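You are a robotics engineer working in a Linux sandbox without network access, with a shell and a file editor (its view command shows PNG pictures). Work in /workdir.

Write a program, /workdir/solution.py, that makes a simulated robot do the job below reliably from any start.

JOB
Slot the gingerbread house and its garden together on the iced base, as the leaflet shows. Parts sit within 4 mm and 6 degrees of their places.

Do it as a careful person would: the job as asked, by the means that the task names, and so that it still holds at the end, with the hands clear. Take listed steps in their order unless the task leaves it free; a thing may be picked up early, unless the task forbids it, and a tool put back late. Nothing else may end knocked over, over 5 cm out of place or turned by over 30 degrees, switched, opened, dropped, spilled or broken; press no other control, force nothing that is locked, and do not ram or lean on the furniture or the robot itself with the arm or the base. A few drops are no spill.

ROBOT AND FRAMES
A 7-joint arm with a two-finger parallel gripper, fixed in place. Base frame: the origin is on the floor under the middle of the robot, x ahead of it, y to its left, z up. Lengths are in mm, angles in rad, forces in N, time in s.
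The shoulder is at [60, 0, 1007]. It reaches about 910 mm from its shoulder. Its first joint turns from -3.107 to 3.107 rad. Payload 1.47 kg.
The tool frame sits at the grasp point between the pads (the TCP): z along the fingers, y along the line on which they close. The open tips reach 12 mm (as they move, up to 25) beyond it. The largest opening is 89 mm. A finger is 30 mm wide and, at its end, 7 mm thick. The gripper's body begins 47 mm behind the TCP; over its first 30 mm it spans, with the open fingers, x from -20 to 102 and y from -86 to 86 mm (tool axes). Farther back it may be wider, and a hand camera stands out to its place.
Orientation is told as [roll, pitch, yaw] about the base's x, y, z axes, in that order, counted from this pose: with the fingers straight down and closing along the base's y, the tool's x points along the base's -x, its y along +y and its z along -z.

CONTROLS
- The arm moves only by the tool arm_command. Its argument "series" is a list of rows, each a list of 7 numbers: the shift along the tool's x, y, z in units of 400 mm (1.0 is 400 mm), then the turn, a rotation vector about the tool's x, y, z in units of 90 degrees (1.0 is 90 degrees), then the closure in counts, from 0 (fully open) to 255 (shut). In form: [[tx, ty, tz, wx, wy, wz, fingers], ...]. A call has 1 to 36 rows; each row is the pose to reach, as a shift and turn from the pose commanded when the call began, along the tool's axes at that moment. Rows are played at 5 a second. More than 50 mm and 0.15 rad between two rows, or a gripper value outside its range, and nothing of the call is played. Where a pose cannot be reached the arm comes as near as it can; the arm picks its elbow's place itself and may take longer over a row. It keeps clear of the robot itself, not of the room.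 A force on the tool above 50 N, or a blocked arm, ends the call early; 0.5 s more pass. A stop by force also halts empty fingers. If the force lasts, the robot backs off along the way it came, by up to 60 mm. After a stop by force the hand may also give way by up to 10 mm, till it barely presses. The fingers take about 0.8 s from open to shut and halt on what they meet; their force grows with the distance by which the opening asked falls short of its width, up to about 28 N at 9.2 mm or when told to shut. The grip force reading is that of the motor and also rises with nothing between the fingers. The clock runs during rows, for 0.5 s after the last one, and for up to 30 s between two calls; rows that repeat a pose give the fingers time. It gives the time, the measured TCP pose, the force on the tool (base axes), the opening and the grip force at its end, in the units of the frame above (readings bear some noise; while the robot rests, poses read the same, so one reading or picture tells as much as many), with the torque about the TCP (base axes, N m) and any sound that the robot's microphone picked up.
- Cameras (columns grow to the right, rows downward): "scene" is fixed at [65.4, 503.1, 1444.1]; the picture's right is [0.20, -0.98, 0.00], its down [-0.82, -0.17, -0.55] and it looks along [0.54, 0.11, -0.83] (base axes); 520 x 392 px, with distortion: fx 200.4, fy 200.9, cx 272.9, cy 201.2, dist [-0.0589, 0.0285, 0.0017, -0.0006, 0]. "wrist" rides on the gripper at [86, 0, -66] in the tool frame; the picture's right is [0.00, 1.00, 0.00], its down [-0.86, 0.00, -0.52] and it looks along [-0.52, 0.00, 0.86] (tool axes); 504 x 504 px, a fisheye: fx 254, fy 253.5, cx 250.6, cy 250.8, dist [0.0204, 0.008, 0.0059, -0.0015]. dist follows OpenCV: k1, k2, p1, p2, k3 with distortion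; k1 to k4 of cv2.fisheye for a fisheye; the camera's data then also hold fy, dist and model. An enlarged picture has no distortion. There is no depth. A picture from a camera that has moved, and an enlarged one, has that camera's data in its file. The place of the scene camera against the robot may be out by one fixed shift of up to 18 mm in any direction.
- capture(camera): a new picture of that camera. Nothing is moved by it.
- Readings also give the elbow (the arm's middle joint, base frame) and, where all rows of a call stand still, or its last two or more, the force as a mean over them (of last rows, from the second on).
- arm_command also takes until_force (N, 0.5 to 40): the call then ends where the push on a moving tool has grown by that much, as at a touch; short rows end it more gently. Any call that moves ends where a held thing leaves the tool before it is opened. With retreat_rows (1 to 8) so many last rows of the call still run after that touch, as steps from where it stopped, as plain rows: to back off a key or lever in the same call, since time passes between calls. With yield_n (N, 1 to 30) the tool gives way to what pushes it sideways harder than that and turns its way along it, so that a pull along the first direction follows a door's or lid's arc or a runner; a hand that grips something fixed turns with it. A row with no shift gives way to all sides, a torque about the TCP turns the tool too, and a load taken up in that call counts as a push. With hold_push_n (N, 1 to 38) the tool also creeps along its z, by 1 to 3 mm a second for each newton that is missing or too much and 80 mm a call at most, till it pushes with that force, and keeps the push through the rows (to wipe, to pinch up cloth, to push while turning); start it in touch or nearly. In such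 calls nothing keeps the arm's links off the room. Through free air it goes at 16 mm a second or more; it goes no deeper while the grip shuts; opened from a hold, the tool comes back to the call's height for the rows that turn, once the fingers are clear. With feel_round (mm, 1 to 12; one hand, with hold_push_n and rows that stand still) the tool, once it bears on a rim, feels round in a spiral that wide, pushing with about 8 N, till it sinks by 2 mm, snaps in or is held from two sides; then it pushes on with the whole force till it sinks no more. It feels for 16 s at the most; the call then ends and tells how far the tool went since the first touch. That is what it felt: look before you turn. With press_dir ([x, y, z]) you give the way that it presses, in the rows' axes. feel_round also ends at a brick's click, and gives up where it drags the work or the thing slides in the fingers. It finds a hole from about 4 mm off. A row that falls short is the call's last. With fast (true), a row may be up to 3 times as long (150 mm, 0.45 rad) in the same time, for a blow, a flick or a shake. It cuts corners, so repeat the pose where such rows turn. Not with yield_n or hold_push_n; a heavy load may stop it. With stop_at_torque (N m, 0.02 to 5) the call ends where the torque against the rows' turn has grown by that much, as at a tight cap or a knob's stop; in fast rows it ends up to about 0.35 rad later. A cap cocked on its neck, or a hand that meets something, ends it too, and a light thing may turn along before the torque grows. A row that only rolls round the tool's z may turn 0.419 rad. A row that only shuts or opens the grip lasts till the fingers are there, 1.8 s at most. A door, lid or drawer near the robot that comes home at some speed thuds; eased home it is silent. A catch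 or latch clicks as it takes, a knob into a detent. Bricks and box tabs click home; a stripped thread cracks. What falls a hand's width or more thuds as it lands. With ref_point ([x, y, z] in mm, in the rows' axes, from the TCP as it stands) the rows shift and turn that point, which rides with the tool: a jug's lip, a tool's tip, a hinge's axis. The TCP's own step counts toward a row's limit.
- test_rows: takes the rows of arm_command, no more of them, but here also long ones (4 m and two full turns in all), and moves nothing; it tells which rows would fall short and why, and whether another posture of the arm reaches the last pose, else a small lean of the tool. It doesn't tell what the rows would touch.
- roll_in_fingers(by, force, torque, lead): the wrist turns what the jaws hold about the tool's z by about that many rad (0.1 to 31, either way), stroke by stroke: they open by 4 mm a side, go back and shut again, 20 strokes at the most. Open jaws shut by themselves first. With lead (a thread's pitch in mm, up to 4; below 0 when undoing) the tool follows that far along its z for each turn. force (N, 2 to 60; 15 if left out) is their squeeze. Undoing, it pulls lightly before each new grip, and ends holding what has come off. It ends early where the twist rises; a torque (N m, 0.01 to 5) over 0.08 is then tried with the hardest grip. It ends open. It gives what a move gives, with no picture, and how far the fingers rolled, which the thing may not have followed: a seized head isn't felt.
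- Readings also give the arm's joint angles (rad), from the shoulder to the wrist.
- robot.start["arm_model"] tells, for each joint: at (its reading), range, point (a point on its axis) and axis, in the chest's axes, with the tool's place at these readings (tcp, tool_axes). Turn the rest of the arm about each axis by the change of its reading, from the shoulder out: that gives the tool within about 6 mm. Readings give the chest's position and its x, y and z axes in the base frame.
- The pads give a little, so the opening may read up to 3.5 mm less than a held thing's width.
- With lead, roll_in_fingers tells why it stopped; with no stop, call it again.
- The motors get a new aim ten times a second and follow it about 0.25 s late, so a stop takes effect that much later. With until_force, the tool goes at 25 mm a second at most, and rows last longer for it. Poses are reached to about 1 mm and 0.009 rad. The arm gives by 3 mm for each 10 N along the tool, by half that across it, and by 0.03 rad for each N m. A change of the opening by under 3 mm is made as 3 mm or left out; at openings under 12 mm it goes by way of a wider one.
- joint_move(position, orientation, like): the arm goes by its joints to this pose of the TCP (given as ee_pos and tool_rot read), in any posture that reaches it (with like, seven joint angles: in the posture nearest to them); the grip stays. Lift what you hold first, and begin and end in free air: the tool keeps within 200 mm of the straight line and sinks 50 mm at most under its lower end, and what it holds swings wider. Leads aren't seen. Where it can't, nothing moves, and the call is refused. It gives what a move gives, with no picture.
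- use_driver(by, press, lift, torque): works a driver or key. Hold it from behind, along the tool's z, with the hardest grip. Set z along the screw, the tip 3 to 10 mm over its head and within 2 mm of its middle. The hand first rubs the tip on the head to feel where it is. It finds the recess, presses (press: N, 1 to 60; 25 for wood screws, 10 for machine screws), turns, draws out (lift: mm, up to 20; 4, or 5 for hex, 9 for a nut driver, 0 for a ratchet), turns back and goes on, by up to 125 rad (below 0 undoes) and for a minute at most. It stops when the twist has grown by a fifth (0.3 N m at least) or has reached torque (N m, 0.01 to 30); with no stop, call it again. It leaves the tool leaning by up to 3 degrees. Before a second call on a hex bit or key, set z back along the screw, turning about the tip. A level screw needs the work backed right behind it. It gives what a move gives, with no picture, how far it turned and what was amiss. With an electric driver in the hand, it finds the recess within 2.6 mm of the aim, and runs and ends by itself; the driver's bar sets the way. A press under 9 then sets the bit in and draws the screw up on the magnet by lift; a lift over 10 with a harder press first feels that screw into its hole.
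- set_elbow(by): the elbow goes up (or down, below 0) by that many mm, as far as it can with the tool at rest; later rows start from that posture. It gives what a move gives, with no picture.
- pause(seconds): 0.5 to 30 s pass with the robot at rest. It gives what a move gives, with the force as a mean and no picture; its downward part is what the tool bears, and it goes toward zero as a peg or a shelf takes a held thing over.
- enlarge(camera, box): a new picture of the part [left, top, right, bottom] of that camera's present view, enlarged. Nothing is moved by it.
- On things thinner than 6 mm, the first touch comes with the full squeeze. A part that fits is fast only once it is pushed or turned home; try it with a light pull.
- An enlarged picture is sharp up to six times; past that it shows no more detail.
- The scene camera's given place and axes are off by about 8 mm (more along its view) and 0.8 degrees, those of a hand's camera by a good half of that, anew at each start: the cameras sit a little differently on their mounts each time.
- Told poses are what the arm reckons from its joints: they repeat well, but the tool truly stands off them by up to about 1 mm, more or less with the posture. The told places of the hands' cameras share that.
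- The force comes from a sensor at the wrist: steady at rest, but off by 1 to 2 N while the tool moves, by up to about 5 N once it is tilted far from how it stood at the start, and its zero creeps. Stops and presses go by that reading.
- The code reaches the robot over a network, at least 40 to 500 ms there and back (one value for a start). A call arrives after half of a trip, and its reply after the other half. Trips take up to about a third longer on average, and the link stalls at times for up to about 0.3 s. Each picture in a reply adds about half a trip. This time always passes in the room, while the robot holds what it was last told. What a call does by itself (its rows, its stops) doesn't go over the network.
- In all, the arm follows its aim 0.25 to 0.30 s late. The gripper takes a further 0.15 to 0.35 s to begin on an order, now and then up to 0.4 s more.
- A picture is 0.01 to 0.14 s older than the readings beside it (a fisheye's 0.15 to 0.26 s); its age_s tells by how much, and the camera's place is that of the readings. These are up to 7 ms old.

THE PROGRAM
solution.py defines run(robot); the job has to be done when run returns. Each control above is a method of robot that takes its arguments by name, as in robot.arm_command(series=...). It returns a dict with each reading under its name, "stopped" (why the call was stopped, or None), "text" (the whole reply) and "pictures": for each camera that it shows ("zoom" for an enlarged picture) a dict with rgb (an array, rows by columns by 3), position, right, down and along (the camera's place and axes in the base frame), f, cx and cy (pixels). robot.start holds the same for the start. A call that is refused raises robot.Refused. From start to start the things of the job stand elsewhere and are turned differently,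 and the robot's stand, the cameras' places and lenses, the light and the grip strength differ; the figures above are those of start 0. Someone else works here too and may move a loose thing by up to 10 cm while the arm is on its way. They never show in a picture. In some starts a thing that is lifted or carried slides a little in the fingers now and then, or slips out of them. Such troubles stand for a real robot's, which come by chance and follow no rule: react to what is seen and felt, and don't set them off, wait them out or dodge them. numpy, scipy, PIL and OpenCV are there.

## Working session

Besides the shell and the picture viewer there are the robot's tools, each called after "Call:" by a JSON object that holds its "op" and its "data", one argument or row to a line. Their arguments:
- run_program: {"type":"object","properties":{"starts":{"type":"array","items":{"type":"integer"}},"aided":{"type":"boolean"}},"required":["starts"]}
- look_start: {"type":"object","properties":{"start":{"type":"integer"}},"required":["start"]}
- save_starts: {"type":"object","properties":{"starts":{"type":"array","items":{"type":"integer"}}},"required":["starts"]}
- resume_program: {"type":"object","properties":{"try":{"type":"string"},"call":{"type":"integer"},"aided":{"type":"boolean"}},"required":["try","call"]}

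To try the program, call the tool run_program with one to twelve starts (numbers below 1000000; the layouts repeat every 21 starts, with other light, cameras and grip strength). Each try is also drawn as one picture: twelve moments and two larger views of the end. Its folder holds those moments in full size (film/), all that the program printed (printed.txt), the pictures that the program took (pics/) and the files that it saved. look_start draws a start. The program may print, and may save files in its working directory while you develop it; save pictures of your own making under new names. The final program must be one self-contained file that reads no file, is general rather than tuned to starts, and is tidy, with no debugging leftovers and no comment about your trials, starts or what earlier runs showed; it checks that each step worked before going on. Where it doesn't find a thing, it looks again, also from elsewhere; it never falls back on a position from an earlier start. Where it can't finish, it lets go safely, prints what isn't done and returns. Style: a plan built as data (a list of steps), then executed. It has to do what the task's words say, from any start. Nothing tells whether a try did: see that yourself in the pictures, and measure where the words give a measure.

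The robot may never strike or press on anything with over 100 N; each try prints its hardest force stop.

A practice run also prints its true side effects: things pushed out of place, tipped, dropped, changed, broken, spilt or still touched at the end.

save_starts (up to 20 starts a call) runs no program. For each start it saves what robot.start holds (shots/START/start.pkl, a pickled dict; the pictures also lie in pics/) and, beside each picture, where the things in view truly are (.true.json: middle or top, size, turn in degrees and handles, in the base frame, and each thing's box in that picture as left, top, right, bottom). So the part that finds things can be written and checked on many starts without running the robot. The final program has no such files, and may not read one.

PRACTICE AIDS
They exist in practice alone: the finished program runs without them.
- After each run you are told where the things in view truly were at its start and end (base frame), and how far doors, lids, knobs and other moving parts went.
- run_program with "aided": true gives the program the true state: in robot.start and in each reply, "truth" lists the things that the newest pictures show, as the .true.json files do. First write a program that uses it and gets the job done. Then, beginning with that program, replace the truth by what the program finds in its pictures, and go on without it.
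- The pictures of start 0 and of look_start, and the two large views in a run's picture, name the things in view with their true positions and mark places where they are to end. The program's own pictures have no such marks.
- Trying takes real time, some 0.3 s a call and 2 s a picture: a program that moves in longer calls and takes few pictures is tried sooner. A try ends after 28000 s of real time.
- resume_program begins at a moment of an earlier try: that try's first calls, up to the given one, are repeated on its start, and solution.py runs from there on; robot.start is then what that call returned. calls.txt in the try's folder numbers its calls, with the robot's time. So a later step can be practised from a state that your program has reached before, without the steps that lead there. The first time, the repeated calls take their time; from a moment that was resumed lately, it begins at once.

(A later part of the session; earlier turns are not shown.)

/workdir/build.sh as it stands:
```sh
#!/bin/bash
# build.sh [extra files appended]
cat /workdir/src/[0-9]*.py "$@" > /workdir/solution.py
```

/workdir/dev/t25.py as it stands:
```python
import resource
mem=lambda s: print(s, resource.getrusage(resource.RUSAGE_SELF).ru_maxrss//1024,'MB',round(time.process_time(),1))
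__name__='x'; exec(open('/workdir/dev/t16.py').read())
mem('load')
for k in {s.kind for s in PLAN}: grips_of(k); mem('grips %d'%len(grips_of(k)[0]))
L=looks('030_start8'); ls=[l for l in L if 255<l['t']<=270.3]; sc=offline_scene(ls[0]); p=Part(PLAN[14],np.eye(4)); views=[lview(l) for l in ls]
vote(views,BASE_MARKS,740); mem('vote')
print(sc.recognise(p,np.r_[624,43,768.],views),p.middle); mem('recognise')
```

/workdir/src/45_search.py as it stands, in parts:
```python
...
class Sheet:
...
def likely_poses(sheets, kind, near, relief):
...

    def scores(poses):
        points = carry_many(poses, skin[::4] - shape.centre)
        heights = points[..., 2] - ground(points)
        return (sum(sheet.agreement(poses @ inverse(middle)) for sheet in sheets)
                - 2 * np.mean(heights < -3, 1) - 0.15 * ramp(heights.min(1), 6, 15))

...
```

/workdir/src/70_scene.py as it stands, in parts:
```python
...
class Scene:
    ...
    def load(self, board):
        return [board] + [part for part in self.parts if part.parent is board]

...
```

```bash
cd /workdir; python3 - <<'E'
import sys; sys.path.insert(0,'/workdir/dev'); from ed import sub
sub('45_search.py','''    def scores(poses):
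        points''','''    def scores(poses):
        if len(poses) > 400:
            return np.concatenate([scores(batch) for batch in np.array_split(poses, len(poses) // 400 + 1)])
        points''')
E
python3 dev/t25.py | tail -3; ./build.sh dev/hooks.py
```

```text
vote 375 MB 36.4
(np.True_, np.True_) [630.    43.08 764.13]
recognise 411 MB 52.7
```

Call:
{"op": "run_program", "data": {
  "starts": [0,1,2,3,4,5,6,7],
  "aided": true
}}

```text
start 0: the program ran to its end; ended at 2893 s after 1129 calls; force stops 1, the hardest at 54 N; side effects: gh gable0 broken; gh roof0 broken; picture: runs/032_start0/film.png
truly, at the start (base frame, mm): iced house base middle [436.0, 403.0, 750.0], turned -50.0 degrees; gingerbread side wall middle [181.0, 676.0, 780.0], turned -47.0 degrees; gingerbread gable middle [225.0, 717.0, 803.0], turned -47.0 degrees; dark tree half middle [114.0, 660.0, 782.0], turned -47.0 degrees; light tree half middle [205.0, 562.0, 787.0], turned -47.0 degrees; gingerbread fence middle [93.0, 595.0, 767.0], turned -47.0 degrees; gingerbread roof panel middle [646.0, 259.0, 772.0], turned -46.0 degrees; candy cane middle [550.0, 196.0, 782.0], turned -46.0 degrees; gingerbread side wall middle [271.0, 580.0, 780.0], turned -47.0 degrees; gingerbread gable middle [314.0, 621.0, 803.0], turned -47.0 degrees; dark tree half middle [159.0, 612.0, 782.0], turned -47.0 degrees; light tree half middle [250.0, 514.0, 787.0], turned -47.0 degrees; gingerbread fence middle [183.0, 498.0, 767.0], turned -47.0 degrees; gingerbread roof panel middle [736.0, 167.0, 772.0], turned -46.0 degrees; candy cane middle [592.0, 153.0, 782.0], turned -46.0 degrees; chocolate door middle [97.0, 509.0, 773.0], turned -47.0 degrees
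truly, at the end (base frame, mm): iced house base middle [377.0, 367.0, 751.0], turned -42.0 degrees; gingerbread side wall middle [438.0, 366.0, 783.0], turned -133.0 degrees; gingerbread gable middle [381.0, 367.0, 811.0], turned -43.0 degrees; dark tree half middle [430.0, 272.0, 785.0], turned 138.0 degrees; light tree half middle [279.0, 410.0, 790.0], turned 48.0 degrees; gingerbread fence middle [372.0, 245.0, 770.0], turned -42.0 degrees; gingerbread roof panel middle [371.0, 429.0, 844.0], turned 152.0 degrees; candy cane middle [322.0, 340.0, 784.0], turned -42.0 degrees; gingerbread gable middle [432.0, 426.0, 806.0], turned 138.0 degrees; dark tree half middle [279.0, 410.0, 785.0], turned -42.0 degrees; light tree half middle [430.0, 272.0, 790.0], turned 48.0 degrees; gingerbread fence middle [256.0, 349.0, 770.0], turned -42.0 degrees; gingerbread roof panel middle [446.0, 363.0, 842.0], turned -34.0 degrees; candy cane middle [371.0, 293.0, 784.0], turned -42.0 degrees; chocolate door middle [370.0, 358.0, 776.0], turned 138.0 degrees; sugar snowman middle [342.0, 494.0, 781.0], turned -42.0 degrees
FAILED left candy cane
EXC ValueError('max() iterable argument is empty')

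start 1: the program ran to its end; ended at 1602 s after 744 calls; force stops 0; side effects: none; picture: runs/032_start1/film.png
truly, at the start (base frame, mm): iced house base middle [456.0, 467.0, 750.0], turned -39.0 degrees; gingerbread side wall middle [180.0, 752.0, 780.0], turned -38.0 degrees; gingerbread gable middle [216.0, 800.0, 803.0], turned -38.0 degrees; dark tree half middle [116.0, 725.0, 782.0], turned -38.0 degrees; light tree half middle [222.0, 644.0, 787.0], turned -38.0 degrees; gingerbread fence middle [106.0, 657.0, 767.0], turned -38.0 degrees; gingerbread roof panel middle [639.0, 290.0, 772.0], turned -43.0 degrees; candy cane middle [546.0, 221.0, 782.0], turned -43.0 degrees; gingerbread side wall middle [284.0, 672.0, 780.0], turned -38.0 degrees; gingerbread gable middle [321.0, 719.0, 803.0], turned -38.0 degrees; dark tree half middle [168.0, 685.0, 782.0], turned -38.0 degrees; light tree half middle [274.0, 603.0, 787.0], turned -38.0 degrees; gingerbread fence middle [211.0, 577.0, 767.0], turned -38.0 degrees; gingerbread roof panel middle [733.0, 203.0, 772.0], turned -43.0 degrees; candy cane middle [590.0, 181.0, 782.0], turned -43.0 degrees; chocolate door middle [125.0, 573.0, 773.0], turned -38.0 degrees
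truly, at the end (base frame, mm): iced house base middle [456.0, 467.0, 750.0], turned -39.0 degrees; gingerbread gable middle [456.0, 467.0, 806.0], turned -39.0 degrees; dark tree half middle [512.0, 375.0, 785.0], turned -39.0 degrees; light tree half middle [355.0, 505.0, 790.0], turned 51.0 degrees; gingerbread fence middle [457.0, 345.0, 770.0], turned 141.0 degrees; gingerbread roof panel middle [448.0, 526.0, 840.0], turned -39.0 degrees; candy cane middle [385.0, 451.0, 784.0], turned 142.0 degrees; gingerbread gable middle [506.0, 528.0, 806.0], turned 141.0 degrees; dark tree half middle [355.0, 505.0, 785.0], turned -39.0 degrees; light tree half middle [513.0, 376.0, 790.0], turned 51.0 degrees; gingerbread fence middle [337.0, 444.0, 770.0], turned -39.0 degrees; gingerbread roof panel middle [515.0, 470.0, 840.0], turned -39.0 degrees; candy cane middle [454.0, 393.0, 784.0], turned -38.0 degrees; sugar snowman middle [414.0, 592.0, 781.0], turned -40.0 degrees; gingerbread chimney middle [481.0, 498.0, 877.0], turned -39.0 degrees; roof board middle [640.0, 196.0, 750.0], turned -43.0 degrees
EXC ValueError('max() iterable argument is empty')

start 2: the program ran to its end; ended at 1624 s after 759 calls; force stops 0; side effects: none; picture: runs/032_start2/film.png
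truly, at the start (base frame, mm): iced house base middle [410.0, 432.0, 750.0], turned 137.0 degrees; gingerbread side wall middle [157.0, 773.0, 780.0], turned -48.0 degrees; gingerbread gable middle [202.0, 814.0, 803.0], turned -48.0 degrees; dark tree half middle [90.0, 758.0, 782.0], turned -48.0 degrees; light tree half middle [180.0, 659.0, 787.0], turned -48.0 degrees; gingerbread fence middle [68.0, 693.0, 767.0], turned -48.0 degrees; gingerbread roof panel middle [605.0, 274.0, 772.0], turned -45.0 degrees; candy cane middle [510.0, 209.0, 782.0], turned -45.0 degrees; gingerbread side wall middle [246.0, 675.0, 780.0], turned -48.0 degrees; gingerbread gable middle [290.0, 716.0, 803.0], turned -48.0 degrees; dark tree half middle [134.0, 709.0, 782.0], turned -48.0 degrees; light tree half middle [224.0, 610.0, 787.0], turned -48.0 degrees; gingerbread fence middle [157.0, 595.0, 767.0], turned -48.0 degrees; gingerbread roof panel middle [696.0, 184.0, 772.0], turned -45.0 degrees; candy cane middle [552.0, 167.0, 782.0], turned -45.0 degrees; chocolate door middle [72.0, 607.0, 773.0], turned -48.0 degrees
truly, at the end (base frame, mm): iced house base middle [411.0, 432.0, 750.0], turned 137.0 degrees; gingerbread side wall middle [133.0, 728.0, 763.0], turned -58.0 degrees; gingerbread gable middle [205.0, 773.0, 803.0], turned -57.0 degrees; dark tree half middle [360.0, 527.0, 785.0], turned 137.0 degrees; light tree half middle [509.0, 389.0, 790.0], turned 47.0 degrees; gingerbread fence middle [418.0, 553.0, 770.0], turned 137.0 degrees; gingerbread roof panel middle [604.0, 274.0, 772.0], turned -45.0 degrees; candy cane middle [480.0, 440.0, 784.0], turned -52.0 degrees; gingerbread side wall middle [416.0, 372.0, 783.0], turned 47.0 degrees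; gingerbread gable middle [276.0, 662.0, 803.0], turned -58.0 degrees; dark tree half middle [508.0, 388.0, 785.0], turned -43.0 degrees; light tree half middle [360.0, 527.0, 790.0], turned 47.0 degrees; gingerbread fence middle [531.0, 448.0, 770.0], turned 137.0 degrees; gingerbread roof panel middle [696.0, 184.0, 772.0], turned -45.0 degrees; candy cane middle [417.0, 505.0, 784.0], turned 137.0 degrees; chocolate door middle [419.0, 441.0, 776.0], turned 137.0 degrees
FAILED right side wall
FAILED snowman
Not in place: right side wall, back gable, front gable, snowman, left roof panel, right roof panel, chimney.

start 3: the program ran to its end; ended at 3243 s after 1219 calls; force stops 0; side effects: none; picture: runs/032_start3/film.png
truly, at the start (base frame, mm): iced house base middle [429.0, 365.0, 750.0], turned -51.0 degrees; gingerbread side wall middle [227.0, 728.0, 780.0], turned -42.0 degrees; gingerbread gable middle [267.0, 773.0, 803.0], turned -42.0 degrees; dark tree half middle [162.0, 706.0, 782.0], turned -42.0 degrees; light tree half middle [261.0, 617.0, 787.0], turned -42.0 degrees; gingerbread fence middle [147.0, 639.0, 767.0], turned -42.0 degrees; gingerbread roof panel middle [668.0, 253.0, 772.0], turned -43.0 degrees; candy cane middle [575.0, 185.0, 782.0], turned -43.0 degrees; gingerbread side wall middle [325.0, 640.0, 780.0], turned -42.0 degrees; gingerbread gable middle [365.0, 684.0, 803.0], turned -42.0 degrees; dark tree half middle [211.0, 662.0, 782.0], turned -42.0 degrees; light tree half middle [310.0, 573.0, 787.0], turned -42.0 degrees; gingerbread fence middle [245.0, 551.0, 767.0], turned -42.0 degrees; gingerbread roof panel middle [762.0, 166.0, 772.0], turned -43.0 degrees; candy cane middle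 [619.0, 144.0, 782.0], turned -43.0 degrees; chocolate door middle [159.0, 554.0, 773.0], turned -42.0 degrees
truly, at the end (base frame, mm): iced house base middle [429.0, 365.0, 750.0], turned -51.0 degrees; gingerbread side wall middle [489.0, 355.0, 783.0], turned 39.0 degrees; gingerbread gable middle [429.0, 365.0, 806.0], turned -51.0 degrees; dark tree half middle [466.0, 263.0, 785.0], turned -51.0 degrees; light tree half middle [338.0, 422.0, 790.0], turned 40.0 degrees; gingerbread fence middle [405.0, 245.0, 770.0], turned -51.0 degrees; gingerbread roof panel middle [412.0, 453.0, 803.0], turned 129.0 degrees; candy cane middle [356.0, 364.0, 784.0], turned 123.0 degrees; gingerbread gable middle [491.0, 415.0, 806.0], turned 129.0 degrees; dark tree half middle [338.0, 422.0, 785.0], turned 130.0 degrees; light tree half middle [466.0, 264.0, 790.0], turned 39.0 degrees; gingerbread fence middle [306.0, 367.0, 770.0], turned 129.0 degrees; gingerbread roof panel middle [762.0, 165.0, 772.0], turned -43.0 degrees; candy cane middle [413.0, 294.0, 784.0], turned -51.0 degrees; sugar snowman middle [413.0, 497.0, 781.0], turned -41.0 degrees; gingerbread chimney middle [595.0, 80.0, 780.0], turned -43.0 degrees
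FAILED left roof panel
EXC ValueError('max() iterable argument is empty')

start 4: the program ran to its end; ended at 5660 s after 2116 calls; force stops 4, the hardest at 50 N; side effects: none; picture: runs/032_start4/film.png
truly, at the start (base frame, mm): iced house base middle [526.0, 57.0, 750.0], turned -92.0 degrees; gingerbread side wall middle [665.0, 431.0, 780.0], turned -92.0 degrees; gingerbread gable middle [725.0, 430.0, 803.0], turned -92.0 degrees; dark tree half middle [606.0, 467.0, 782.0], turned -92.0 degrees; light tree half middle [603.0, 333.0, 787.0], turned -92.0 degrees; gingerbread fence middle [545.0, 434.0, 767.0], turned -92.0 degrees; gingerbread roof panel middle [588.0, -176.0, 772.0], turned -90.0 degrees; candy cane middle [475.0, -154.0, 782.0], turned -90.0 degrees; gingerbread side wall middle [662.0, 299.0, 780.0], turned -92.0 degrees; gingerbread gable middle [722.0, 298.0, 803.0], turned -92.0 degrees; dark tree half middle [605.0, 401.0, 782.0], turned -92.0 degrees; light tree half middle [601.0, 267.0, 787.0], turned -92.0 degrees; gingerbread fence middle [542.0, 303.0, 767.0], turned -92.0 degrees; gingerbread roof panel middle [588.0, -304.0, 772.0], turned -90.0 degrees; candy cane middle [475.0, -214.0, 782.0], turned -90.0 degrees; chocolate door middle [489.0, 370.0, 773.0], turned -92.0 degrees
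truly, at the end (base frame, mm): iced house base middle [526.0, 57.0, 750.0], turned -92.0 degrees; gingerbread side wall middle [565.0, 11.0, 783.0], turned -2.0 degrees; gingerbread gable middle [526.0, 57.0, 806.0], turned -92.0 degrees; dark tree half middle [488.0, -44.0, 785.0], turned -91.0 degrees; light tree half middle [494.0, 159.0, 790.0], turned -2.0 degrees; gingerbread fence middle [430.0, -19.0, 770.0], turned -91.0 degrees; gingerbread roof panel middle [567.0, 99.0, 840.0], turned 88.0 degrees; candy cane middle [468.0, 104.0, 784.0], turned 90.0 degrees; gingerbread side wall middle [567.0, 100.0, 783.0], turned -2.0 degrees; gingerbread gable middle [606.0, 54.0, 806.0], turned 89.0 degrees; dark tree half middle [494.0, 160.0, 785.0], turned -92.0 degrees; light tree half middle [488.0, -44.0, 790.0], turned 0.0 degrees; gingerbread fence middle [435.0, 137.0, 770.0], turned -92.0 degrees; gingerbread roof panel middle [565.0, 12.0, 840.0], turned 88.0 degrees; candy cane middle [493.0, -191.0, 764.0], turned -113.0 degrees; chocolate door middle [513.0, 57.0, 776.0], turned 88.0 degrees
FAILED right candy cane
EXC ValueError('max() iterable argument is empty')

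start 5: the program ran to its end; ended at 6932 s after 2489 calls; force stops 0; side effects: none; picture: runs/032_start5/film.png
truly, at the start (base frame, mm): iced house base middle [510.0, 115.0, 750.0], turned -90.0 degrees; gingerbread side wall middle [594.0, 493.0, 780.0], turned -100.0 degrees; gingerbread gable middle [653.0, 482.0, 803.0], turned -100.0 degrees; dark tree half middle [542.0, 538.0, 782.0], turned -101.0 degrees; light tree half middle [517.0, 406.0, 787.0], turned -100.0 degrees; gingerbread fence middle [476.0, 515.0, 767.0], turned -100.0 degrees; gingerbread roof panel middle [520.0, -117.0, 772.0], turned -89.0 degrees; candy cane middle [406.0, -98.0, 782.0], turned -89.0 degrees; gingerbread side wall middle [570.0, 364.0, 780.0], turned -100.0 degrees; gingerbread gable middle [629.0, 353.0, 803.0], turned -100.0 degrees; dark tree half middle [530.0, 473.0, 782.0], turned -100.0 degrees; light tree half middle [505.0, 341.0, 787.0], turned -100.0 degrees; gingerbread fence middle [452.0, 385.0, 767.0], turned -100.0 degrees; gingerbread roof panel middle [523.0, -245.0, 772.0], turned -89.0 degrees; candy cane middle [408.0, -158.0, 782.0], turned -89.0 degrees; chocolate door middle [410.0, 460.0, 773.0], turned -100.0 degrees
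truly, at the end (base frame, mm): iced house base middle [508.0, 112.0, 750.0], turned -89.0 degrees; gingerbread side wall middle [549.0, 67.0, 783.0], turned 1.0 degrees; gingerbread gable middle [508.0, 111.0, 806.0], turned -89.0 degrees; dark tree half middle [474.0, 9.0, 785.0], turned -89.0 degrees; light tree half middle [470.0, 213.0, 790.0], turned 1.0 degrees; gingerbread fence middle [415.0, 31.0, 770.0], turned 91.0 degrees; gingerbread roof panel middle [547.0, 155.0, 840.0], turned 91.0 degrees; candy cane middle [447.0, 156.0, 784.0], turned 94.0 degrees; gingerbread side wall middle [547.0, 157.0, 783.0], turned 1.0 degrees; gingerbread gable middle [587.0, 113.0, 806.0], turned 91.0 degrees; dark tree half middle [471.0, 213.0, 785.0], turned -89.0 degrees; light tree half middle [474.0, 9.0, 790.0], turned 1.0 degrees; gingerbread fence middle [413.0, 189.0, 770.0], turned -89.0 degrees; gingerbread roof panel middle [549.0, 68.0, 840.0], turned 91.0 degrees; candy cane middle [450.0, 66.0, 784.0], turned -87.0 degrees; chocolate door middle [493.0, 111.0, 777.0], turned 91.0 degrees
EXC ValueError('max() iterable argument is empty')

start 6: the program ran to its end; ended at 3923 s after 1448 calls; force stops 0; side effects: none; picture: runs/032_start6/film.png
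truly, at the start (base frame, mm): iced house base middle [473.0, 120.0, 750.0], turned 180.0 degrees; gingerbread side wall middle [635.0, 463.0, 780.0], turned -93.0 degrees; gingerbread gable middle [695.0, 460.0, 803.0], turned -93.0 degrees; dark tree half middle [577.0, 500.0, 782.0], turned -93.0 degrees; light tree half middle [570.0, 366.0, 787.0], turned -93.0 degrees; gingerbread fence middle [515.0, 469.0, 767.0], turned -93.0 degrees; gingerbread roof panel middle [519.0, -117.0, 772.0], turned -94.0 degrees; candy cane middle [408.0, -87.0, 782.0], turned -94.0 degrees; gingerbread side wall middle [628.0, 331.0, 780.0], turned -93.0 degrees; gingerbread gable middle [688.0, 328.0, 803.0], turned -93.0 degrees; dark tree half middle [574.0, 434.0, 782.0], turned -93.0 degrees; light tree half middle [566.0, 300.0, 787.0], turned -93.0 degrees; gingerbread fence middle [508.0, 338.0, 767.0], turned -93.0 degrees; gingerbread roof panel middle [510.0, -245.0, 772.0], turned -94.0 degrees; candy cane middle [404.0, -147.0, 782.0], turned -94.0 degrees; chocolate door middle [457.0, 407.0, 773.0], turned -93.0 degrees
truly, at the end (base frame, mm): iced house base middle [474.0, 120.0, 750.0], turned -180.0 degrees; gingerbread side wall middle [428.0, 80.0, 783.0], turned 90.0 degrees; dark tree half middle [371.0, 155.0, 785.0], turned 0.0 degrees; light tree half middle [575.0, 155.0, 790.0], turned -90.0 degrees; gingerbread fence middle [396.0, 214.0, 770.0], turned 0.0 degrees; gingerbread roof panel middle [517.0, 81.0, 840.0], turned 180.0 degrees; gingerbread side wall middle [519.0, 80.0, 783.0], turned -90.0 degrees; gingerbread gable middle [473.0, 40.0, 806.0], turned 0.0 degrees; dark tree half middle [575.0, 155.0, 785.0], turned -180.0 degrees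; light tree half middle [372.0, 155.0, 790.0], turned 91.0 degrees; gingerbread fence middle [552.0, 214.0, 770.0], turned 0.0 degrees; gingerbread roof panel middle [430.0, 80.0, 840.0], turned 0.0 degrees; candy cane middle [429.0, 179.0, 784.0], turned -179.0 degrees; sugar snowman middle [586.0, 51.0, 781.0], turned -179.0 degrees; gingerbread chimney middle [473.0, 78.0, 877.0], turned 180.0 degrees; biscuit rack board middle [577.0, 400.0, 750.0], turned -93.0 degrees
EXC ValueError('max() iterable argument is empty')

start 7: the program ran to its end; ended at 1880 s after 829 calls; force stops 0; side effects: none; picture: runs/032_start7/film.png
truly, at the start (base frame, mm): iced house base middle [448.0, 396.0, 750.0], turned -40.0 degrees; gingerbread side wall middle [159.0, 724.0, 780.0], turned -21.0 degrees; gingerbread gable middle [180.0, 780.0, 803.0], turned -21.0 degrees; dark tree half middle [106.0, 680.0, 782.0], turned -21.0 degrees; light tree half middle [232.0, 633.0, 787.0], turned -21.0 degrees; gingerbread fence middle [117.0, 612.0, 767.0], turned -21.0 degrees; gingerbread roof panel middle [694.0, 230.0, 772.0], turned -48.0 degrees; candy cane middle [595.0, 170.0, 782.0], turned -48.0 degrees; gingerbread side wall middle [283.0, 677.0, 780.0], turned -21.0 degrees; gingerbread gable middle [304.0, 734.0, 803.0], turned -21.0 degrees; dark tree half middle [168.0, 656.0, 782.0], turned -21.0 degrees; light tree half middle [293.0, 609.0, 787.0], turned -21.0 degrees; gingerbread fence middle [240.0, 565.0, 767.0], turned -21.0 degrees; gingerbread roof panel middle [780.0, 134.0, 772.0], turned -48.0 degrees; candy cane middle [635.0, 126.0, 782.0], turned -48.0 degrees; chocolate door middle [159.0, 537.0, 773.0], turned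 -21.0 degrees
truly, at the end (base frame, mm): iced house base middle [448.0, 396.0, 750.0], turned -40.0 degrees; gingerbread side wall middle [508.0, 398.0, 783.0], turned -129.0 degrees; gingerbread gable middle [448.0, 396.0, 806.0], turned 140.0 degrees; dark tree half middle [505.0, 303.0, 785.0], turned 140.0 degrees; light tree half middle [348.0, 434.0, 790.0], turned 50.0 degrees; gingerbread fence middle [448.0, 274.0, 770.0], turned -39.0 degrees; gingerbread roof panel middle [441.0, 455.0, 840.0], turned -40.0 degrees; candy cane middle [376.0, 380.0, 784.0], turned 141.0 degrees; gingerbread side wall middle [439.0, 455.0, 783.0], turned -130.0 degrees; gingerbread gable middle [500.0, 457.0, 806.0], turned -40.0 degrees; dark tree half middle [348.0, 435.0, 785.0], turned -40.0 degrees; light tree half middle [505.0, 304.0, 790.0], turned 50.0 degrees; gingerbread fence middle [329.0, 374.0, 770.0], turned -40.0 degrees; gingerbread roof panel middle [507.0, 398.0, 840.0], turned -40.0 degrees; candy cane middle [446.0, 322.0, 784.0], turned -39.0 degrees; chocolate door middle [440.0, 387.0, 776.0], turned -40.0 degrees
EXC ValueError('max() iterable argument is empty')
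```

```bash
cd /workdir; for s in 0 1 2 3 4 5 6 7; do r=032_start$s; echo "== $s $(ls -l --time-style=+%H:%M runs/$r/fit001.jpg | awk '{print $6}') $(ls -l --time-style=+%H:%M runs/$r/dev.log | awk '{print $6}')"; python3 - <<E
import re
cur=None;out=[]
for l in open('runs/$r/dev.log'):
    w=l.split()
    if len(w)<2: continue
    if w[1]=='MOVE': cur=dict(n=' '.join(w[2:]),t=float(w[0]),c=0,p=0,d=0,tr=[]); out.append(cur)
    elif cur:
        if w[1]=='closed': cur['c']+=1
        if w[1]=='PROBE': cur['p']+=1
        if 'left the tool' in l: cur['d']+=1
        if w[1]=='TROUBLE': cur['tr'].append(' '.join(w[2:]).replace('the ','').replace(cur['n'],'')[:16])
        if w[1] in('DONE','FAILED'): cur['e']=float(w[0]); cur['r']=w[1]
        if w[1]=='INSPECT': out.append(dict(n='INSPECT',t=float(w[0]),c=0,p=0,d=0,tr=[],e=float(w[0]))); cur=None
print(' | '.join('%s %ds c%d p%d%s%s%s'%(''.join(x[:3] for x in o['n'].split()),o.get('e',0)-o['t'],o['c'],o['p'],' DROP%d'%o['d'] if o['d'] else '',' T%d'%len(o['tr']) if o['tr'] else '',' FAILED' if o.get('r')=='FAILED' else '') for o in out))
E
done; tail -22 runs/032_start1/dev.log | cut -c1-170
```

```text
== 0 22:16 23:22
lefsidwal 77s c1 p2 | rigsidwal 59s c1 p1 | doo 83s c1 p4 | bacgab 62s c1 p1 | frogab 53s c1 p1 | sno 124s c2 p1 DROP1 T1 | lefroopan 153s c2 p4 DROP1 T1 | rigroopan 111s c2 p1 DROP1 T1 | chi 44s c1 p1 | lefdartrehal 52s c1 p1 | rigdartrehal 53s c1 p1 | lefligtrehal 58s c1 p1 | rigligtrehal 56s c1 p1 | lefcancan 824s c6 p6 T6 FAILED | rigcancan 303s c4 p7 T1 | leffen 52s c1 p1 | rigfen 53s c1 p1 | INS 0s c0 p0 | doo -2358s c0 p0
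== 1 22:16 22:52
lefsidwal 107s c2 p2 T1 | rigsidwal 49s c1 p1 | doo 45s c1 p1 | bacgab 60s c1 p1 | frogab 79s c1 p3 | sno 57s c1 p1 | lefroopan 51s c1 p1 | rigroopan 53s c1 p1 | chi 42s c1 p1 | lefdartrehal 60s c1 p2 | rigdartrehal 53s c1 p1 | lefligtrehal 67s c1 p2 | rigligtrehal 56s c1 p1 | lefcancan 117s c2 p2 | rigcancan 47s c1 p1 | leffen 48s c1 p1 | rigfen 82s c1 p4 | INS 0s c0 p0 | doo -1279s c0 p0
== 2 22:16 22:50
lefsidwal 111s c1 p7 | rigsidwal 233s c1 p0 DROP1 T8 FAILED | doo 55s c1 p2 | sno 217s c0 p0 T8 FAILED | lefdartrehal 55s c1 p1 | rigdartrehal 84s c1 p5 | lefligtrehal 58s c1 p1 | rigligtrehal 64s c1 p2 | lefcancan 54s c1 p2 | rigcancan 50s c1 p1 | leffen 47s c1 p1 | rigfen 63s c1 p2 | INS 0s c0 p0 | lefcancan 98s c2 p2 | rigcancan 154s c2 p3
== 3 22:16 23:27
lefsidwal 48s c1 p1 | rigsidwal 62s c1 p2 | doo 139s c1 p10 | bacgab 55s c1 p1 | frogab 60s c1 p1 | sno 54s c1 p1 | lefroopan 307s c1 p1 DROP1 T8 FAILED | lefdartrehal 52s c1 p1 | rigdartrehal 49s c1 p1 | lefligtrehal 59s c1 p1 | rigligtrehal 55s c1 p1 | lefcancan 193s c3 p5 | rigcancan 199s c3 p5 | leffen 58s c1 p1 | rigfen 56s c1 p1 | INS 0s c0 p0 | doo -1618s c0 p0 T2
== 4 22:16 00:16
lefsidwal 57s c1 p3 | rigsidwal 43s c1 p1 | doo 61s c1 p3 | bacgab 55s c1 p1 | frogab 48s c1 p1 | sno 57s c1 p1 | lefroopan 57s c1 p1 | rigroopan 58s c1 p1 | chi 38s c1 p1 | lefdartrehal 45s c1 p1 | rigdartrehal 48s c1 p1 | lefligtrehal 51s c1 p1 | rigligtrehal 54s c1 p1 | lefcancan 147s c2 p5 T1 | rigcancan 663s c6 p26 DROP1 T7 FAILED | leffen 127s c1 p1 T13 | rigfen 99s c2 p1 DROP1 T1 | INS 0s c0 p0 | doo -1921s c0 p0 T3
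== 5 22:16 00:37
lefsidwal 58s c1 p1 | rigsidwal 45s c1 p1 | doo 135s c1 p12 | bacgab 57s c1 p1 | frogab 49s c1 p1 | sno 54s c1 p1 | lefroopan 109s c1 p1 T1 | rigroopan 61s c1 p1 | chi 42s c1 p1 | lefdartrehal 50s c1 p1 | rigdartrehal 56s c1 p1 | lefligtrehal 60s c1 p1 | rigligtrehal 56s c1 p1 | lefcancan 646s c4 p27 T3 | rigcancan 176s c3 p3 T1 | leffen 73s c1 p3 | rigfen 52s c1 p1 | INS 0s c0 p0 | doo -1923s c0 p0 T78
== 6 22:16 23:43
lefsidwal 56s c1 p1 | rigsidwal 50s c1 p1 | doo 44s c1 p1 | bacgab 166s c1 p16 | frogab 262s c2 p1 DROP1 T1 | sno 131s c2 p2 | lefroopan 49s c1 p1 | rigroopan 44s c1 p1 | chi 42s c1 p2 | lefdartrehal 47s c1 p1 | rigdartrehal 42s c1 p1 | lefligtrehal 55s c1 p1 | rigligtrehal 63s c1 p1 | lefcancan 49s c1 p1 | rigcancan 150s c3 p3 | leffen 46s c1 p1 | rigfen 41s c1 p1 | INS 0s c0 p0 | doo -1476s c0 p0 T2
== 7 22:16 22:58
lefsidwal 98s c2 p2 T1 | rigsidwal 52s c1 p1 | doo 42s c1 p1 | bacgab 49s c1 p1 | frogab 81s c1 p5 | sno 49s c1 p1 | lefroopan 51s c1 p1 | rigroopan 45s c1 p1 | chi 39s c1 p1 | lefdartrehal 47s c1 p1 | rigdartrehal 49s c1 p1 | lefligtrehal 57s c1 p1 | rigligtrehal 52s c1 p1 | lefcancan 47s c1 p1 | rigcancan 160s c3 p3 | leffen 48s c1 p1 | rigfen 48s c1 p2 | INS 0s c0 p0 | doo -1193s c0 p0
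    LOG('MOVE', part.name); r = _move(self, part, *a)
                                ~~~~~^^^^^^^^^^^^^^^^
  File "solution.py", line 2298, in achieve
    self.scene.find(part)
    ~~~~~~~~~~~~~~~^^^^^^
  File "solution.py", line 1899, in find
    if self.identify(part, point):
       ~~~~~~~~~~~~~^^^^^^^^^^^^^
  File "solution.py", line 1946, in identify
    if self.examine(part):
       ~~~~~~~~~~~~^^^^^^
  File "solution.py", line 2392, in g
    r = f(self, *a, **k); after(self, a, k, r); return r
  File "solution.py", line 1863, in examine
    fit = self.fit(views, self.load(board) if board else [part], free, 6)
  File "solution.py", line 1707, in fit
    return Fit(views, bodies, free, self.bodies, reach, level | (priors or {}))
  File "solution.py", line 2369, in _fit2
    ims = [_draw(v, self.outlines) for v in views[:4]]; h = max(i.shape[0] for i in ims)
                                                            ~~~^^^^^^^^^^^^^^^^^^^^^^^^^
ValueError: max() iterable argument is empty
```

```bash
cd /workdir; for s in 0 1 3 4 5 6 7; do echo == $s; sed -n '/INSPECT/,$p' runs/032_start$s/dev.log | grep -E "fit[0-9]|examined" | head -4 | sed -E 's/(fit[0-9]+).*(door [0-9./]+).*/\1 \2/' | cut -c1-150; done; python3 - <<'E'
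import cv2,numpy as np,re
ims=[]
for s in (1,6,7):
    t=open(f'/workdir/runs/032_start{s}/dev.log').read().split('INSPECT')[1]
    f=re.findall(r'fit\d+',t)[:2]
    ims.append(np.hstack([cv2.resize(cv2.imread(f'/workdir/runs/032_start{s}/{x}.jpg'),(800,400)) for x in f]))
cv2.imwrite('/workdir/v/a.png',np.vstack(ims))
E
```

```text
== 0
2347.1   fit619 door 18/0.15
2347.1   examined False [-0.3 -0.9 -0.3 -0.6  0.3 -0.2] TRUE [ 1.2 -0.1  0.1] yaw 0.5 tilt 0
2358.6   fit620 door 29/0.24
2358.6   examined False [-0.3 -0.9 -0.3 -0.6  0.3 -0.2] TRUE [ 1.2 -0.1  0.1] yaw 0.5 tilt 0
== 1
1237.2   fit177 door 2/0.03
1237.2   examined True [-0.4 -0.4  0.2  0.  -0.6  0.4] TRUE [ 1.6 -0.3  0. ] yaw -0.1 tilt 0
1250.7   fit178 door 1/0.02
1250.7   examined True [-0.5  0.4  0.2  0.2 -0.  -1. ] TRUE [ 0.1 -0.4  0. ] yaw 1.3 tilt 0
== 3
1607.6   fit332 door 40/0.28
1607.6   examined False [ 0.5 -0.9 -0.5 -0.4 -1.5 -0. ] TRUE [-0.2  0.7  0.4] yaw 0.1 tilt 0
1618.4   fit333 door 40/0.32
1618.4   examined False [ 0.5 -0.9 -0.5 -0.4 -1.5 -0. ] TRUE [-0.2  0.7  0.4] yaw 0.1 tilt 0
== 4
1891.2   fit478 door 1/0.03
1891.2   examined True [-0.2 -0.3  0.2 -0.7 -0.2 -1.8] TRUE [0.6 0.1 0.2] yaw 1.2 tilt 0
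1906.8   fit479 door 21/0.15
1906.8   examined False [ 1.   0.1 -0.3 -0.5 -1.3 -0.3] TRUE [-0.6  0.5  0.2] yaw -0.4 tilt 0
== 5
1912.5   fit531 door 26/0.21
1912.5   examined False [ 0.3 -0.5 -0.6  0.5 -0.9  1.2] TRUE [-0.7  3.6  1.7] yaw -1.5 tilt 7
1923.8   fit532 door 24/0.19
1923.8   examined False [ 0.3 -0.5 -0.6  0.5 -0.9  1.2] TRUE [-0.7  3.6  1.7] yaw -1.5 tilt 7
== 6
1464.6   fit306 door 51/0.38
1464.6   examined False [-0.3  1.5 -0.   1.2  0.   1.7] TRUE [ 2.5  0.2 -0.1] yaw -2.2 tilt 0
1476.8   fit307 door 40/0.31
1476.8   examined False [-0.3  1.5 -0.   1.2  0.   1.7] TRUE [ 2.5  0.2 -0.1] yaw -2.2 tilt 0
== 7
1180.6   fit193 door 41/0.32
1180.6   examined False [-0.2  0.2 -0.1  0.4 -0.5  0.1] TRUE [-0.5 -0.4 -1.7] yaw -0.6 tilt 0
1193.5   fit194 door 19/0.26
1193.5   examined False [-0.2  0.2 -0.1  0.4 -0.5  0.1] TRUE [-0.5 -0.4 -1.7] yaw -0.6 tilt 0
```

View /workdir/v/a.png

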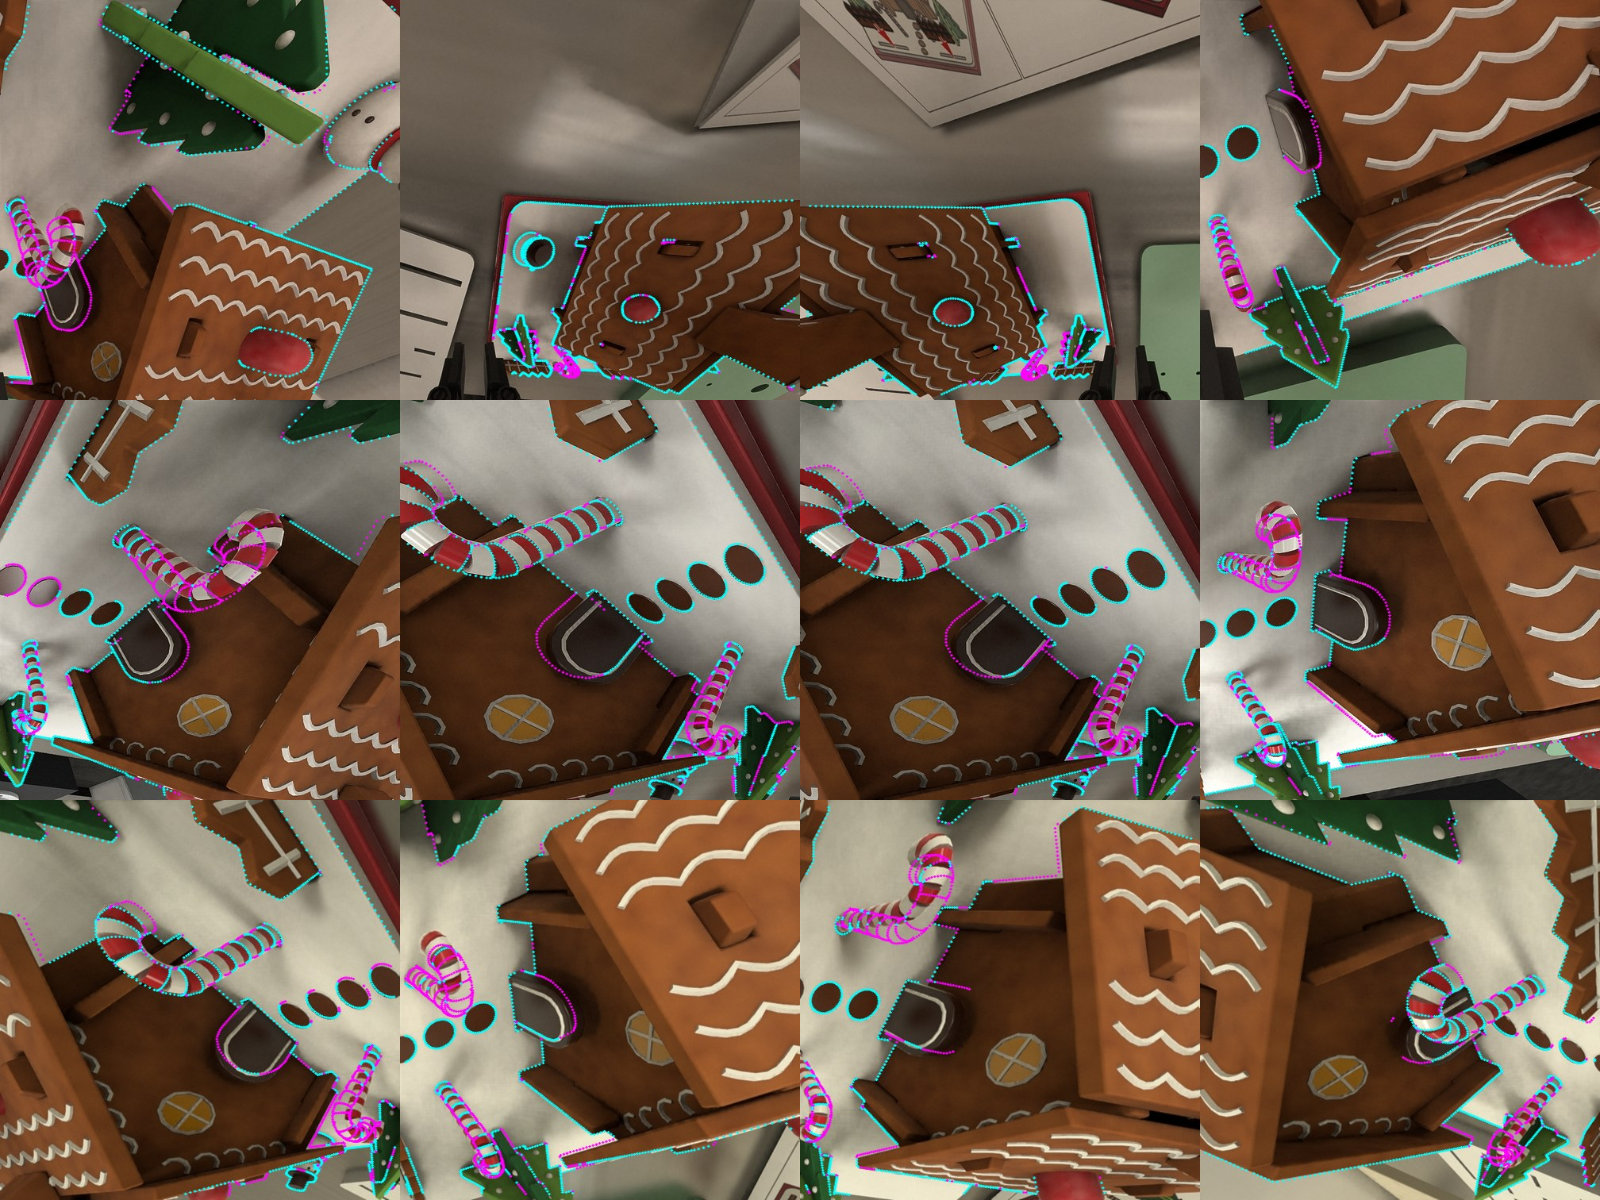

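```bash
cd /workdir; cat > dev/sec.sh <<'E'
#!/bin/bash
# sec.sh run "part regex" pattern width max : the log of the steps that match
awk -v p="$2" '/ MOVE /{on=($0 ~ p)} /INSPECT/{on=("INSPECT" ~ p)} on' /workdir/runs/$1/dev.log | grep -v '^ *[0-9.]* \{8\}' | grep -v 'grip None' | grep -E "${3:-.}" | sed -E 's/np.float64//; s/np\.//g; s/array//g; s/ +/ /g; s/stopped in row//; s/the force on the tool changed by as much as was ask/force/' | cut -c1-${4:-150} | head -${5:-80}
E
chmod +x dev/sec.sh; for s in 1 2 3 6 7; do echo == $s; dev/sec.sh 032_start$s "cane" "MOVE|examined|PROBE|TROUB" 130; done
```

```text
== 1
 930.1 MOVE left candy cane
 975.7 PROBE [0. 0.] at [ 0.88 0.11 3.96 -0.16 -2.55 -0.33] F [-1.19 0.19 -0.9 ] end -0.1
 982.1 examined True [-0.5 0.1 -0.1 -0.7 5.3 -0.3] TRUE [ 0.3 -0.1 0.5] yaw -0.3 tilt 6
 994.8 examined True [-0.1 -0.5 -0.4 -1.1 5.2 -2.3] TRUE [0. 0.6 0.7] yaw 1.7 tilt 6
1041.4 PROBE [0. 0.] at [ 0.8 0.2 -0.05 -0.08 -2.07 -0.15] F [-0.7 -0.57 -0.3 ] end 0.2
1047.8 examined True [ 1.9 0.5 0.2 -0.1 -1.9 0.3] TRUE [ 1.5 0.6 -1.2] yaw 0.1 tilt 6
1047.8 MOVE right candy cane
1088.7 PROBE [0. 0.] at [ 1.15 -0.69 0.59 -0.09 -2.43 -0.16] F [-0.72 -0.07 -0.3 ] end -0.1
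1095.2 examined True [ 1.9 -0. -0.2 0.2 -1.8 -0.9] TRUE [-0.4 0.3 -0.7] yaw 1.2 tilt 6
== 2
1022.6 MOVE left candy cane
1059.1 PROBE [0. 0.] at [-0.09 0.19 7.08 -0.08 0.29 0.03] F [ 2.05 -1.78 5.4 ] end 0.0
1071.1 PROBE [ 0.7 -0.2] at [ 0.93 0.11 3.91 -0.07 -2.09 0.1 ] F [-2.13 -0.2 0.4 ] end -0.1
1077.5 examined True [ 2.5 -0.1 -0.1 0.8 -2.9 -0.2] TRUE [ 0.5 1.3 -1.1] yaw 0.9 tilt 6
1077.5 MOVE right candy cane
1121.8 PROBE [0. 0.] at [ 1.19 0.35 -0.53 -0.13 -2.43 0.03] F [-1.1 -0.87 -0.8 ] end -0.1
1128.2 examined True [ 2.3 0.5 0.7 0.3 -3.4 0.8] TRUE [ 1.6 -0.6 -1.9] yaw -1.2 tilt 6
1316.0 MOVE left candy cane
1350.8 PROBE [0. 0.] at [ 1.12 0.47 -0.35 -0.07 -2.27 0.03] F [-0.99 0.04 -0.1 ] end 0.0
1357.0 examined True [-0.2 0.5 -0.3 0.1 5. 1.7] TRUE [-1.3 -0.1 0.4] yaw -1.0 tilt 6
1369.1 examined True [-0.2 1. -0.4 0.3 5.3 2. ] TRUE [-1. -0.3 0.6] yaw -1.5 tilt 6
1408.2 PROBE [0. 0.] at [ 0.7 -0.41 1.42 -0.11 -2.64 -0.03] F [-1.41 0.2 -1.2 ] end 0.1
1414.3 examined True [-0.3 -0.1 -0.3 1.3 5.1 0.7] TRUE [-1.3 0.1 0.4] yaw -1.1 tilt 6
1426.6 examined False [ 2.3 0.5 0.7 0.3 -3.4 0.8] TRUE [ 1.9 -0.1 -1.9] yaw -0.1 tilt 6
1439.0 examined False [ 2.3 0.5 0.7 0.3 -3.4 0.8] TRUE [ 1.9 -0.1 -1.9] yaw -0.1 tilt 6
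1439.0 MOVE right candy cane
1484.4 examined True [-0.2 -0.3 -0.4 -1.8 5.1 1. ] TRUE [-0.4 -0.4 0.7] yaw -0.2 tilt 6
1520.7 PROBE [0. 0.] at [-0.26 0.07 6.42 0.03 -0.25 -0.07] F [1.56 1.41 7.2 ] end 0.1
1533.6 PROBE [0.9 0.2] at [ 1.69 0.38 0.73 0.19 -2.56 0.02] F [-1.95 -0.83 -0.4 ] end 0.4
1540.1 examined True [-0.2 0.3 -0.3 -1. 5.1 -0.7] TRUE [-0.5 -1. 0.5] yaw -0.7 tilt 6
1549.3 examined True [-0.2 0. -0.3 -1. 5.2 -1.5] TRUE [-0.4 -1.2 0.5] yaw 0.3 tilt 6
1586.9 PROBE [0. 0.] at [ 1.11 0.43 0.68 0.13 -2.27 0.19] F [-1.39 -1. -1.1 ] end 0.1
1593.2 examined True [-0.2 0.1 -0.3 -0.1 5.1 -0.2] TRUE [-0.4 -0.3 0.5] yaw -0.2 tilt 6
1606.6 examined True [ 0.4 0.1 -0.1 0.6 0. -0.2] TRUE [1.2 0.2 0.2] yaw -0.2 tilt 0
1617.3 examined True [-0.7 0.4 0. 0.3 -0.1 0.4] TRUE [-0.2 -0.6 0. ] yaw -0.6 tilt 0
== 3
1085.6 MOVE left candy cane
1133.6 PROBE [0. 0.] at [ 1.13 -0.09 1.45 0.03 -2.13 -0.1 ] F [-0.65 0.14 -0.7 ] end 0.1
1139.8 examined True [-0.3 -0.2 -0.3 -1. 5.2 -0.9] TRUE [-0.6 0.2 0.7] yaw 0.9 tilt 6
1147.8 examined True [ 0.1 -0.8 -0.2 -1.8 4.6 -0.4] TRUE [-0.7 0.5 0.6] yaw 0.5 tilt 6
1184.8 PROBE [0. 0.] at [ 1.01 0.17 2.69 -0.2 -2.08 -0.11] F [-0.94 0.11 -0.5 ] end -0.0
1191.0 examined True [-0.3 -0.1 -0.2 0. 5.2 -1.4] TRUE [-0.4 -0.6 0.7] yaw 1.4 tilt 6
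1198.6 examined True [ 0.1 -0.7 -0.3 -0.7 4.6 -1. ] TRUE [-0.6 -0.3 0.6] yaw 1.0 tilt 6
1235.2 PROBE [0. 0.] at [-0.36 -0.62 7.22 -0.27 0.36 0.19] F [1.33 0.21 1.5 ] end -0.5
1248.5 PROBE [0.5 0. ] at [ 0.27 -0.47 7.5 -0.39 0.34 0.07] F [-0.61 2.43 5.8 ] end 0.1
1264.7 PROBE [0.4 0.4] at [ 1.05 0.4 3.78 -0.04 -2.15 -0.14] F [-1.31 -0.35 -0.5 ] end 0.4
1270.9 examined True [-0.3 0. -0.3 -1.3 5.3 -2.1] TRUE [-0.5 0. 0.7] yaw 1.1 tilt 6
1278.8 examined True [ 0.1 -0.5 -0.3 -2.1 4.7 -2.3] TRUE [-0.8 0.4 0.6] yaw 1.4 tilt 6
1278.8 MOVE right candy cane
1321.6 PROBE [0. 0.] at [-0.17 0.71 6.62 0.03 0.36 0.06] F [ 1.16 -0.16 3.4 ] end -0.1
1334.3 PROBE [ 0.5 -0.1] at [ 1.49 0.01 4.12 -0.28 -2.45 0.03] F [-1.58 0.12 0.4 ] end 0.5
1349.3 PROBE [ 0.2 -0.1] at [ 1.43 0.01 3.77 0.31 -2.64 -0.14] F [-1.3 0.15 0.4 ] end 0.4
1355.6 examined True [-0.3 0.3 -0.3 -1.3 5.1 0.3] TRUE [-1. 0.1 0.7] yaw -0.1 tilt 6
1368.3 examined True [-0.2 0.7 -0.3 -0.9 5.2 1.2] TRUE [-1.3 -0.2 0.6] yaw -1.1 tilt 6
1411.5 PROBE [0. 0.] at [ 1. -0.19 -0.58 -0.17 -2.29 -0.17] F [-0.84 0.55 1. ] end -0.0
1418.0 examined True [-0.3 -0.1 -0.3 0.5 5.2 0.1] TRUE [-0.7 0.2 0.7] yaw -0.0 tilt 6
1430.6 examined True [-0.2 0.3 -0.3 1.1 5.2 1.2] TRUE [-1. -0.1 0.6] yaw -1.2 tilt 6
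1471.9 PROBE [0. 0.] at [ 1.24 0.72 1.71 0.39 -1.97 -0.19] F [-1.56 -0.02 -0.9 ] end 0.7
1478.4 examined True [-0.3 0.4 -0.3 -0.7 5.1 0.5] TRUE [-0.8 0.3 0.7] yaw -0.4 tilt 6
== 6
1164.6 MOVE left candy cane
1207.9 PROBE [0. 0.] at [ 1.73 -0.15 -1.3 -0.01 -2.43 -0.02] F [-0.4 0.2 0.1] end 0.4
1214.1 examined True [ 1.1 -0.5 -0.4 -0.3 -0.5 -1.1] TRUE [-2.7 0.1 0.9] yaw 1.6 tilt 1
1214.1 MOVE right candy cane
1254.1 PROBE [0. 0.] at [ 1.39 0.14 -1.17 0.03 -2.42 -0.07] F [-0.1 -0.1 0.8] end 0.1
1260.1 examined True [-0.4 0.3 -0.4 0.3 5.2 0.8] TRUE [-0.2 0.2 0.9] yaw -1.1 tilt 6
1266.5 examined True [-0.3 0.5 -0.3 0.6 5.2 2.6] TRUE [0.2 0.2 0.8] yaw -3.0 tilt 6
1303.0 PROBE [0. 0.] at [ 2.01 0.06 -0.95 0.19 -2.29 0.1 ] F [-0. -0. 1.3] end -0.1
1309.0 examined True [-0.5 0. -0.4 -0.7 5.2 1.3] TRUE [-0.1 0.7 0.8] yaw -0.7 tilt 6
1317.7 examined True [-0.2 0.2 -0.3 -0.3 4.8 0.8] TRUE [-0.1 1.6 0.7] yaw -0.1 tilt 6
1359.0 PROBE [0. 0.] at [ 2.67 -0.46 -0.92 -0.21 -2.65 -0.03] F [-0.2 0. 0.5] end -0.0
1365.0 examined True [-0.4 -0.1 -0.4 1.2 5.2 0.8] TRUE [-0.1 0.1 0.9] yaw -0.2 tilt 6
== 7
 863.6 MOVE left candy cane
 904.9 PROBE [0. 0.] at [ 0.71 0.25 3.36 0.35 -2.13 -0.13] F [-1.2 0.04 -0.5 ] end 1.0
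 911.1 examined True [ 3.1 0. 0.5 -0.1 -4.3 -0. ] TRUE [ 0.7 0.5 -3.3] yaw -0.4 tilt 6
 911.1 MOVE right candy cane
 949.8 PROBE [0. 0.] at [ 0.86 0.35 3.54 0.3 -1.96 0.08] F [-1.61 0.22 -0.7 ] end 1.0
 955.9 examined True [-0.6 0.5 -0.2 1. 5.2 0.9] TRUE [-1.3 0.6 -1.2] yaw -0.3 tilt 6
 968.0 examined True [-0.4 1. -0.3 1.7 5.1 2.9] TRUE [-0.8 -0.1 -1. ] yaw -2.4 tilt 6
1008.5 PROBE [0. 0.] at [ 0.62 0.36 3.77 -0.12 -2.27 -0.01] F [-1.33 0.2 -0.2 ] end 0.5
1014.8 examined True [-0.7 0.4 -0.1 0.4 5.2 1. ] TRUE [-1.5 0.2 -1.2] yaw -0.4 tilt 6
1026.7 examined True [-0.4 1. -0.4 1.2 5.1 3.2] TRUE [-0.8 -0.3 -1. ] yaw -2.7 tilt 6
1066.0 PROBE [0. 0.] at [ 0.47 -0.05 3.42 -0.07 -2.12 0.13] F [-0.37 -0.18 -0.6 ] end -0.3
1072.1 examined True [-0.6 0.3 -0.2 0.4 5.2 0.6] TRUE [-1.4 0.4 -1.2] yaw -1.0 tilt 6
```

```bash
cd /workdir; python3 - <<'E'
import json,glob
t=json.load(open('shots/8/pics/000_scene.true.json'))
print(t.keys())
for x in t['things']:
    if 'cane' in x['name'] or 'base' in x['name']: print(x)
print(sorted(glob.glob('runs/032_start3/pics/*'))[-4:], sorted(glob.glob('runs/032_start3/*'))[:5])
E
ls runs/032_start3 | grep -v fit; ls runs/032_start3/film; du -sh runs; df -h /workdir | tail -1
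```

```text
dict_keys(['time_s', 'things'])
{'name': 'iced house base', 'centre': [530.0, 199.0, 750.0], 'size': [280.0, 230.0, 21.0], 'yaw': -53.0, 'tilt': 0, 'foot_top_z': [740.0, 761.0], 'box': [111, 160, 230, 261]}
{'name': 'candy cane', 'centre': [657.0, 15.0, 782.0], 'size': [28.0, 8.0, 66.0], 'yaw': -45.0, 'tilt': 2, 'foot_top_z': [748.0, 816.0], 'box': [105, 162, 121, 175]}
{'name': 'candy cane', 'centre': [699.0, -28.0, 782.0], 'size': [28.0, 8.0, 66.0], 'yaw': -45.0, 'tilt': 2, 'foot_top_z': [748.0, 816.0], 'box': [89, 157, 105, 170]}
['runs/032_start3/pics/994_zoom.json', 'runs/032_start3/pics/994_zoom.png', 'runs/032_start3/pics/996_zoom.json', 'runs/032_start3/pics/996_zoom.png'] ['runs/032_start3/calls.txt', 'runs/032_start3/dev.log', 'runs/032_start3/film', 'runs/032_start3/film.png', 'runs/032_start3/fit001.jpg']
calls.txt
dev.log
film
film.png
looks.pkl
pics
printed.txt
solution.py
states.pkl
00_0s.png
01_61s.png
02_175s.png
03_277s.png
04_528s.png
05_805s.png
06_1122s.png
07_1383s.png
08_1900s.png
09_2347s.png
10_3057s.png
11_3243s.png
4.2G	runs
/dev/vda        252G  5.7G   76G   7% /
```

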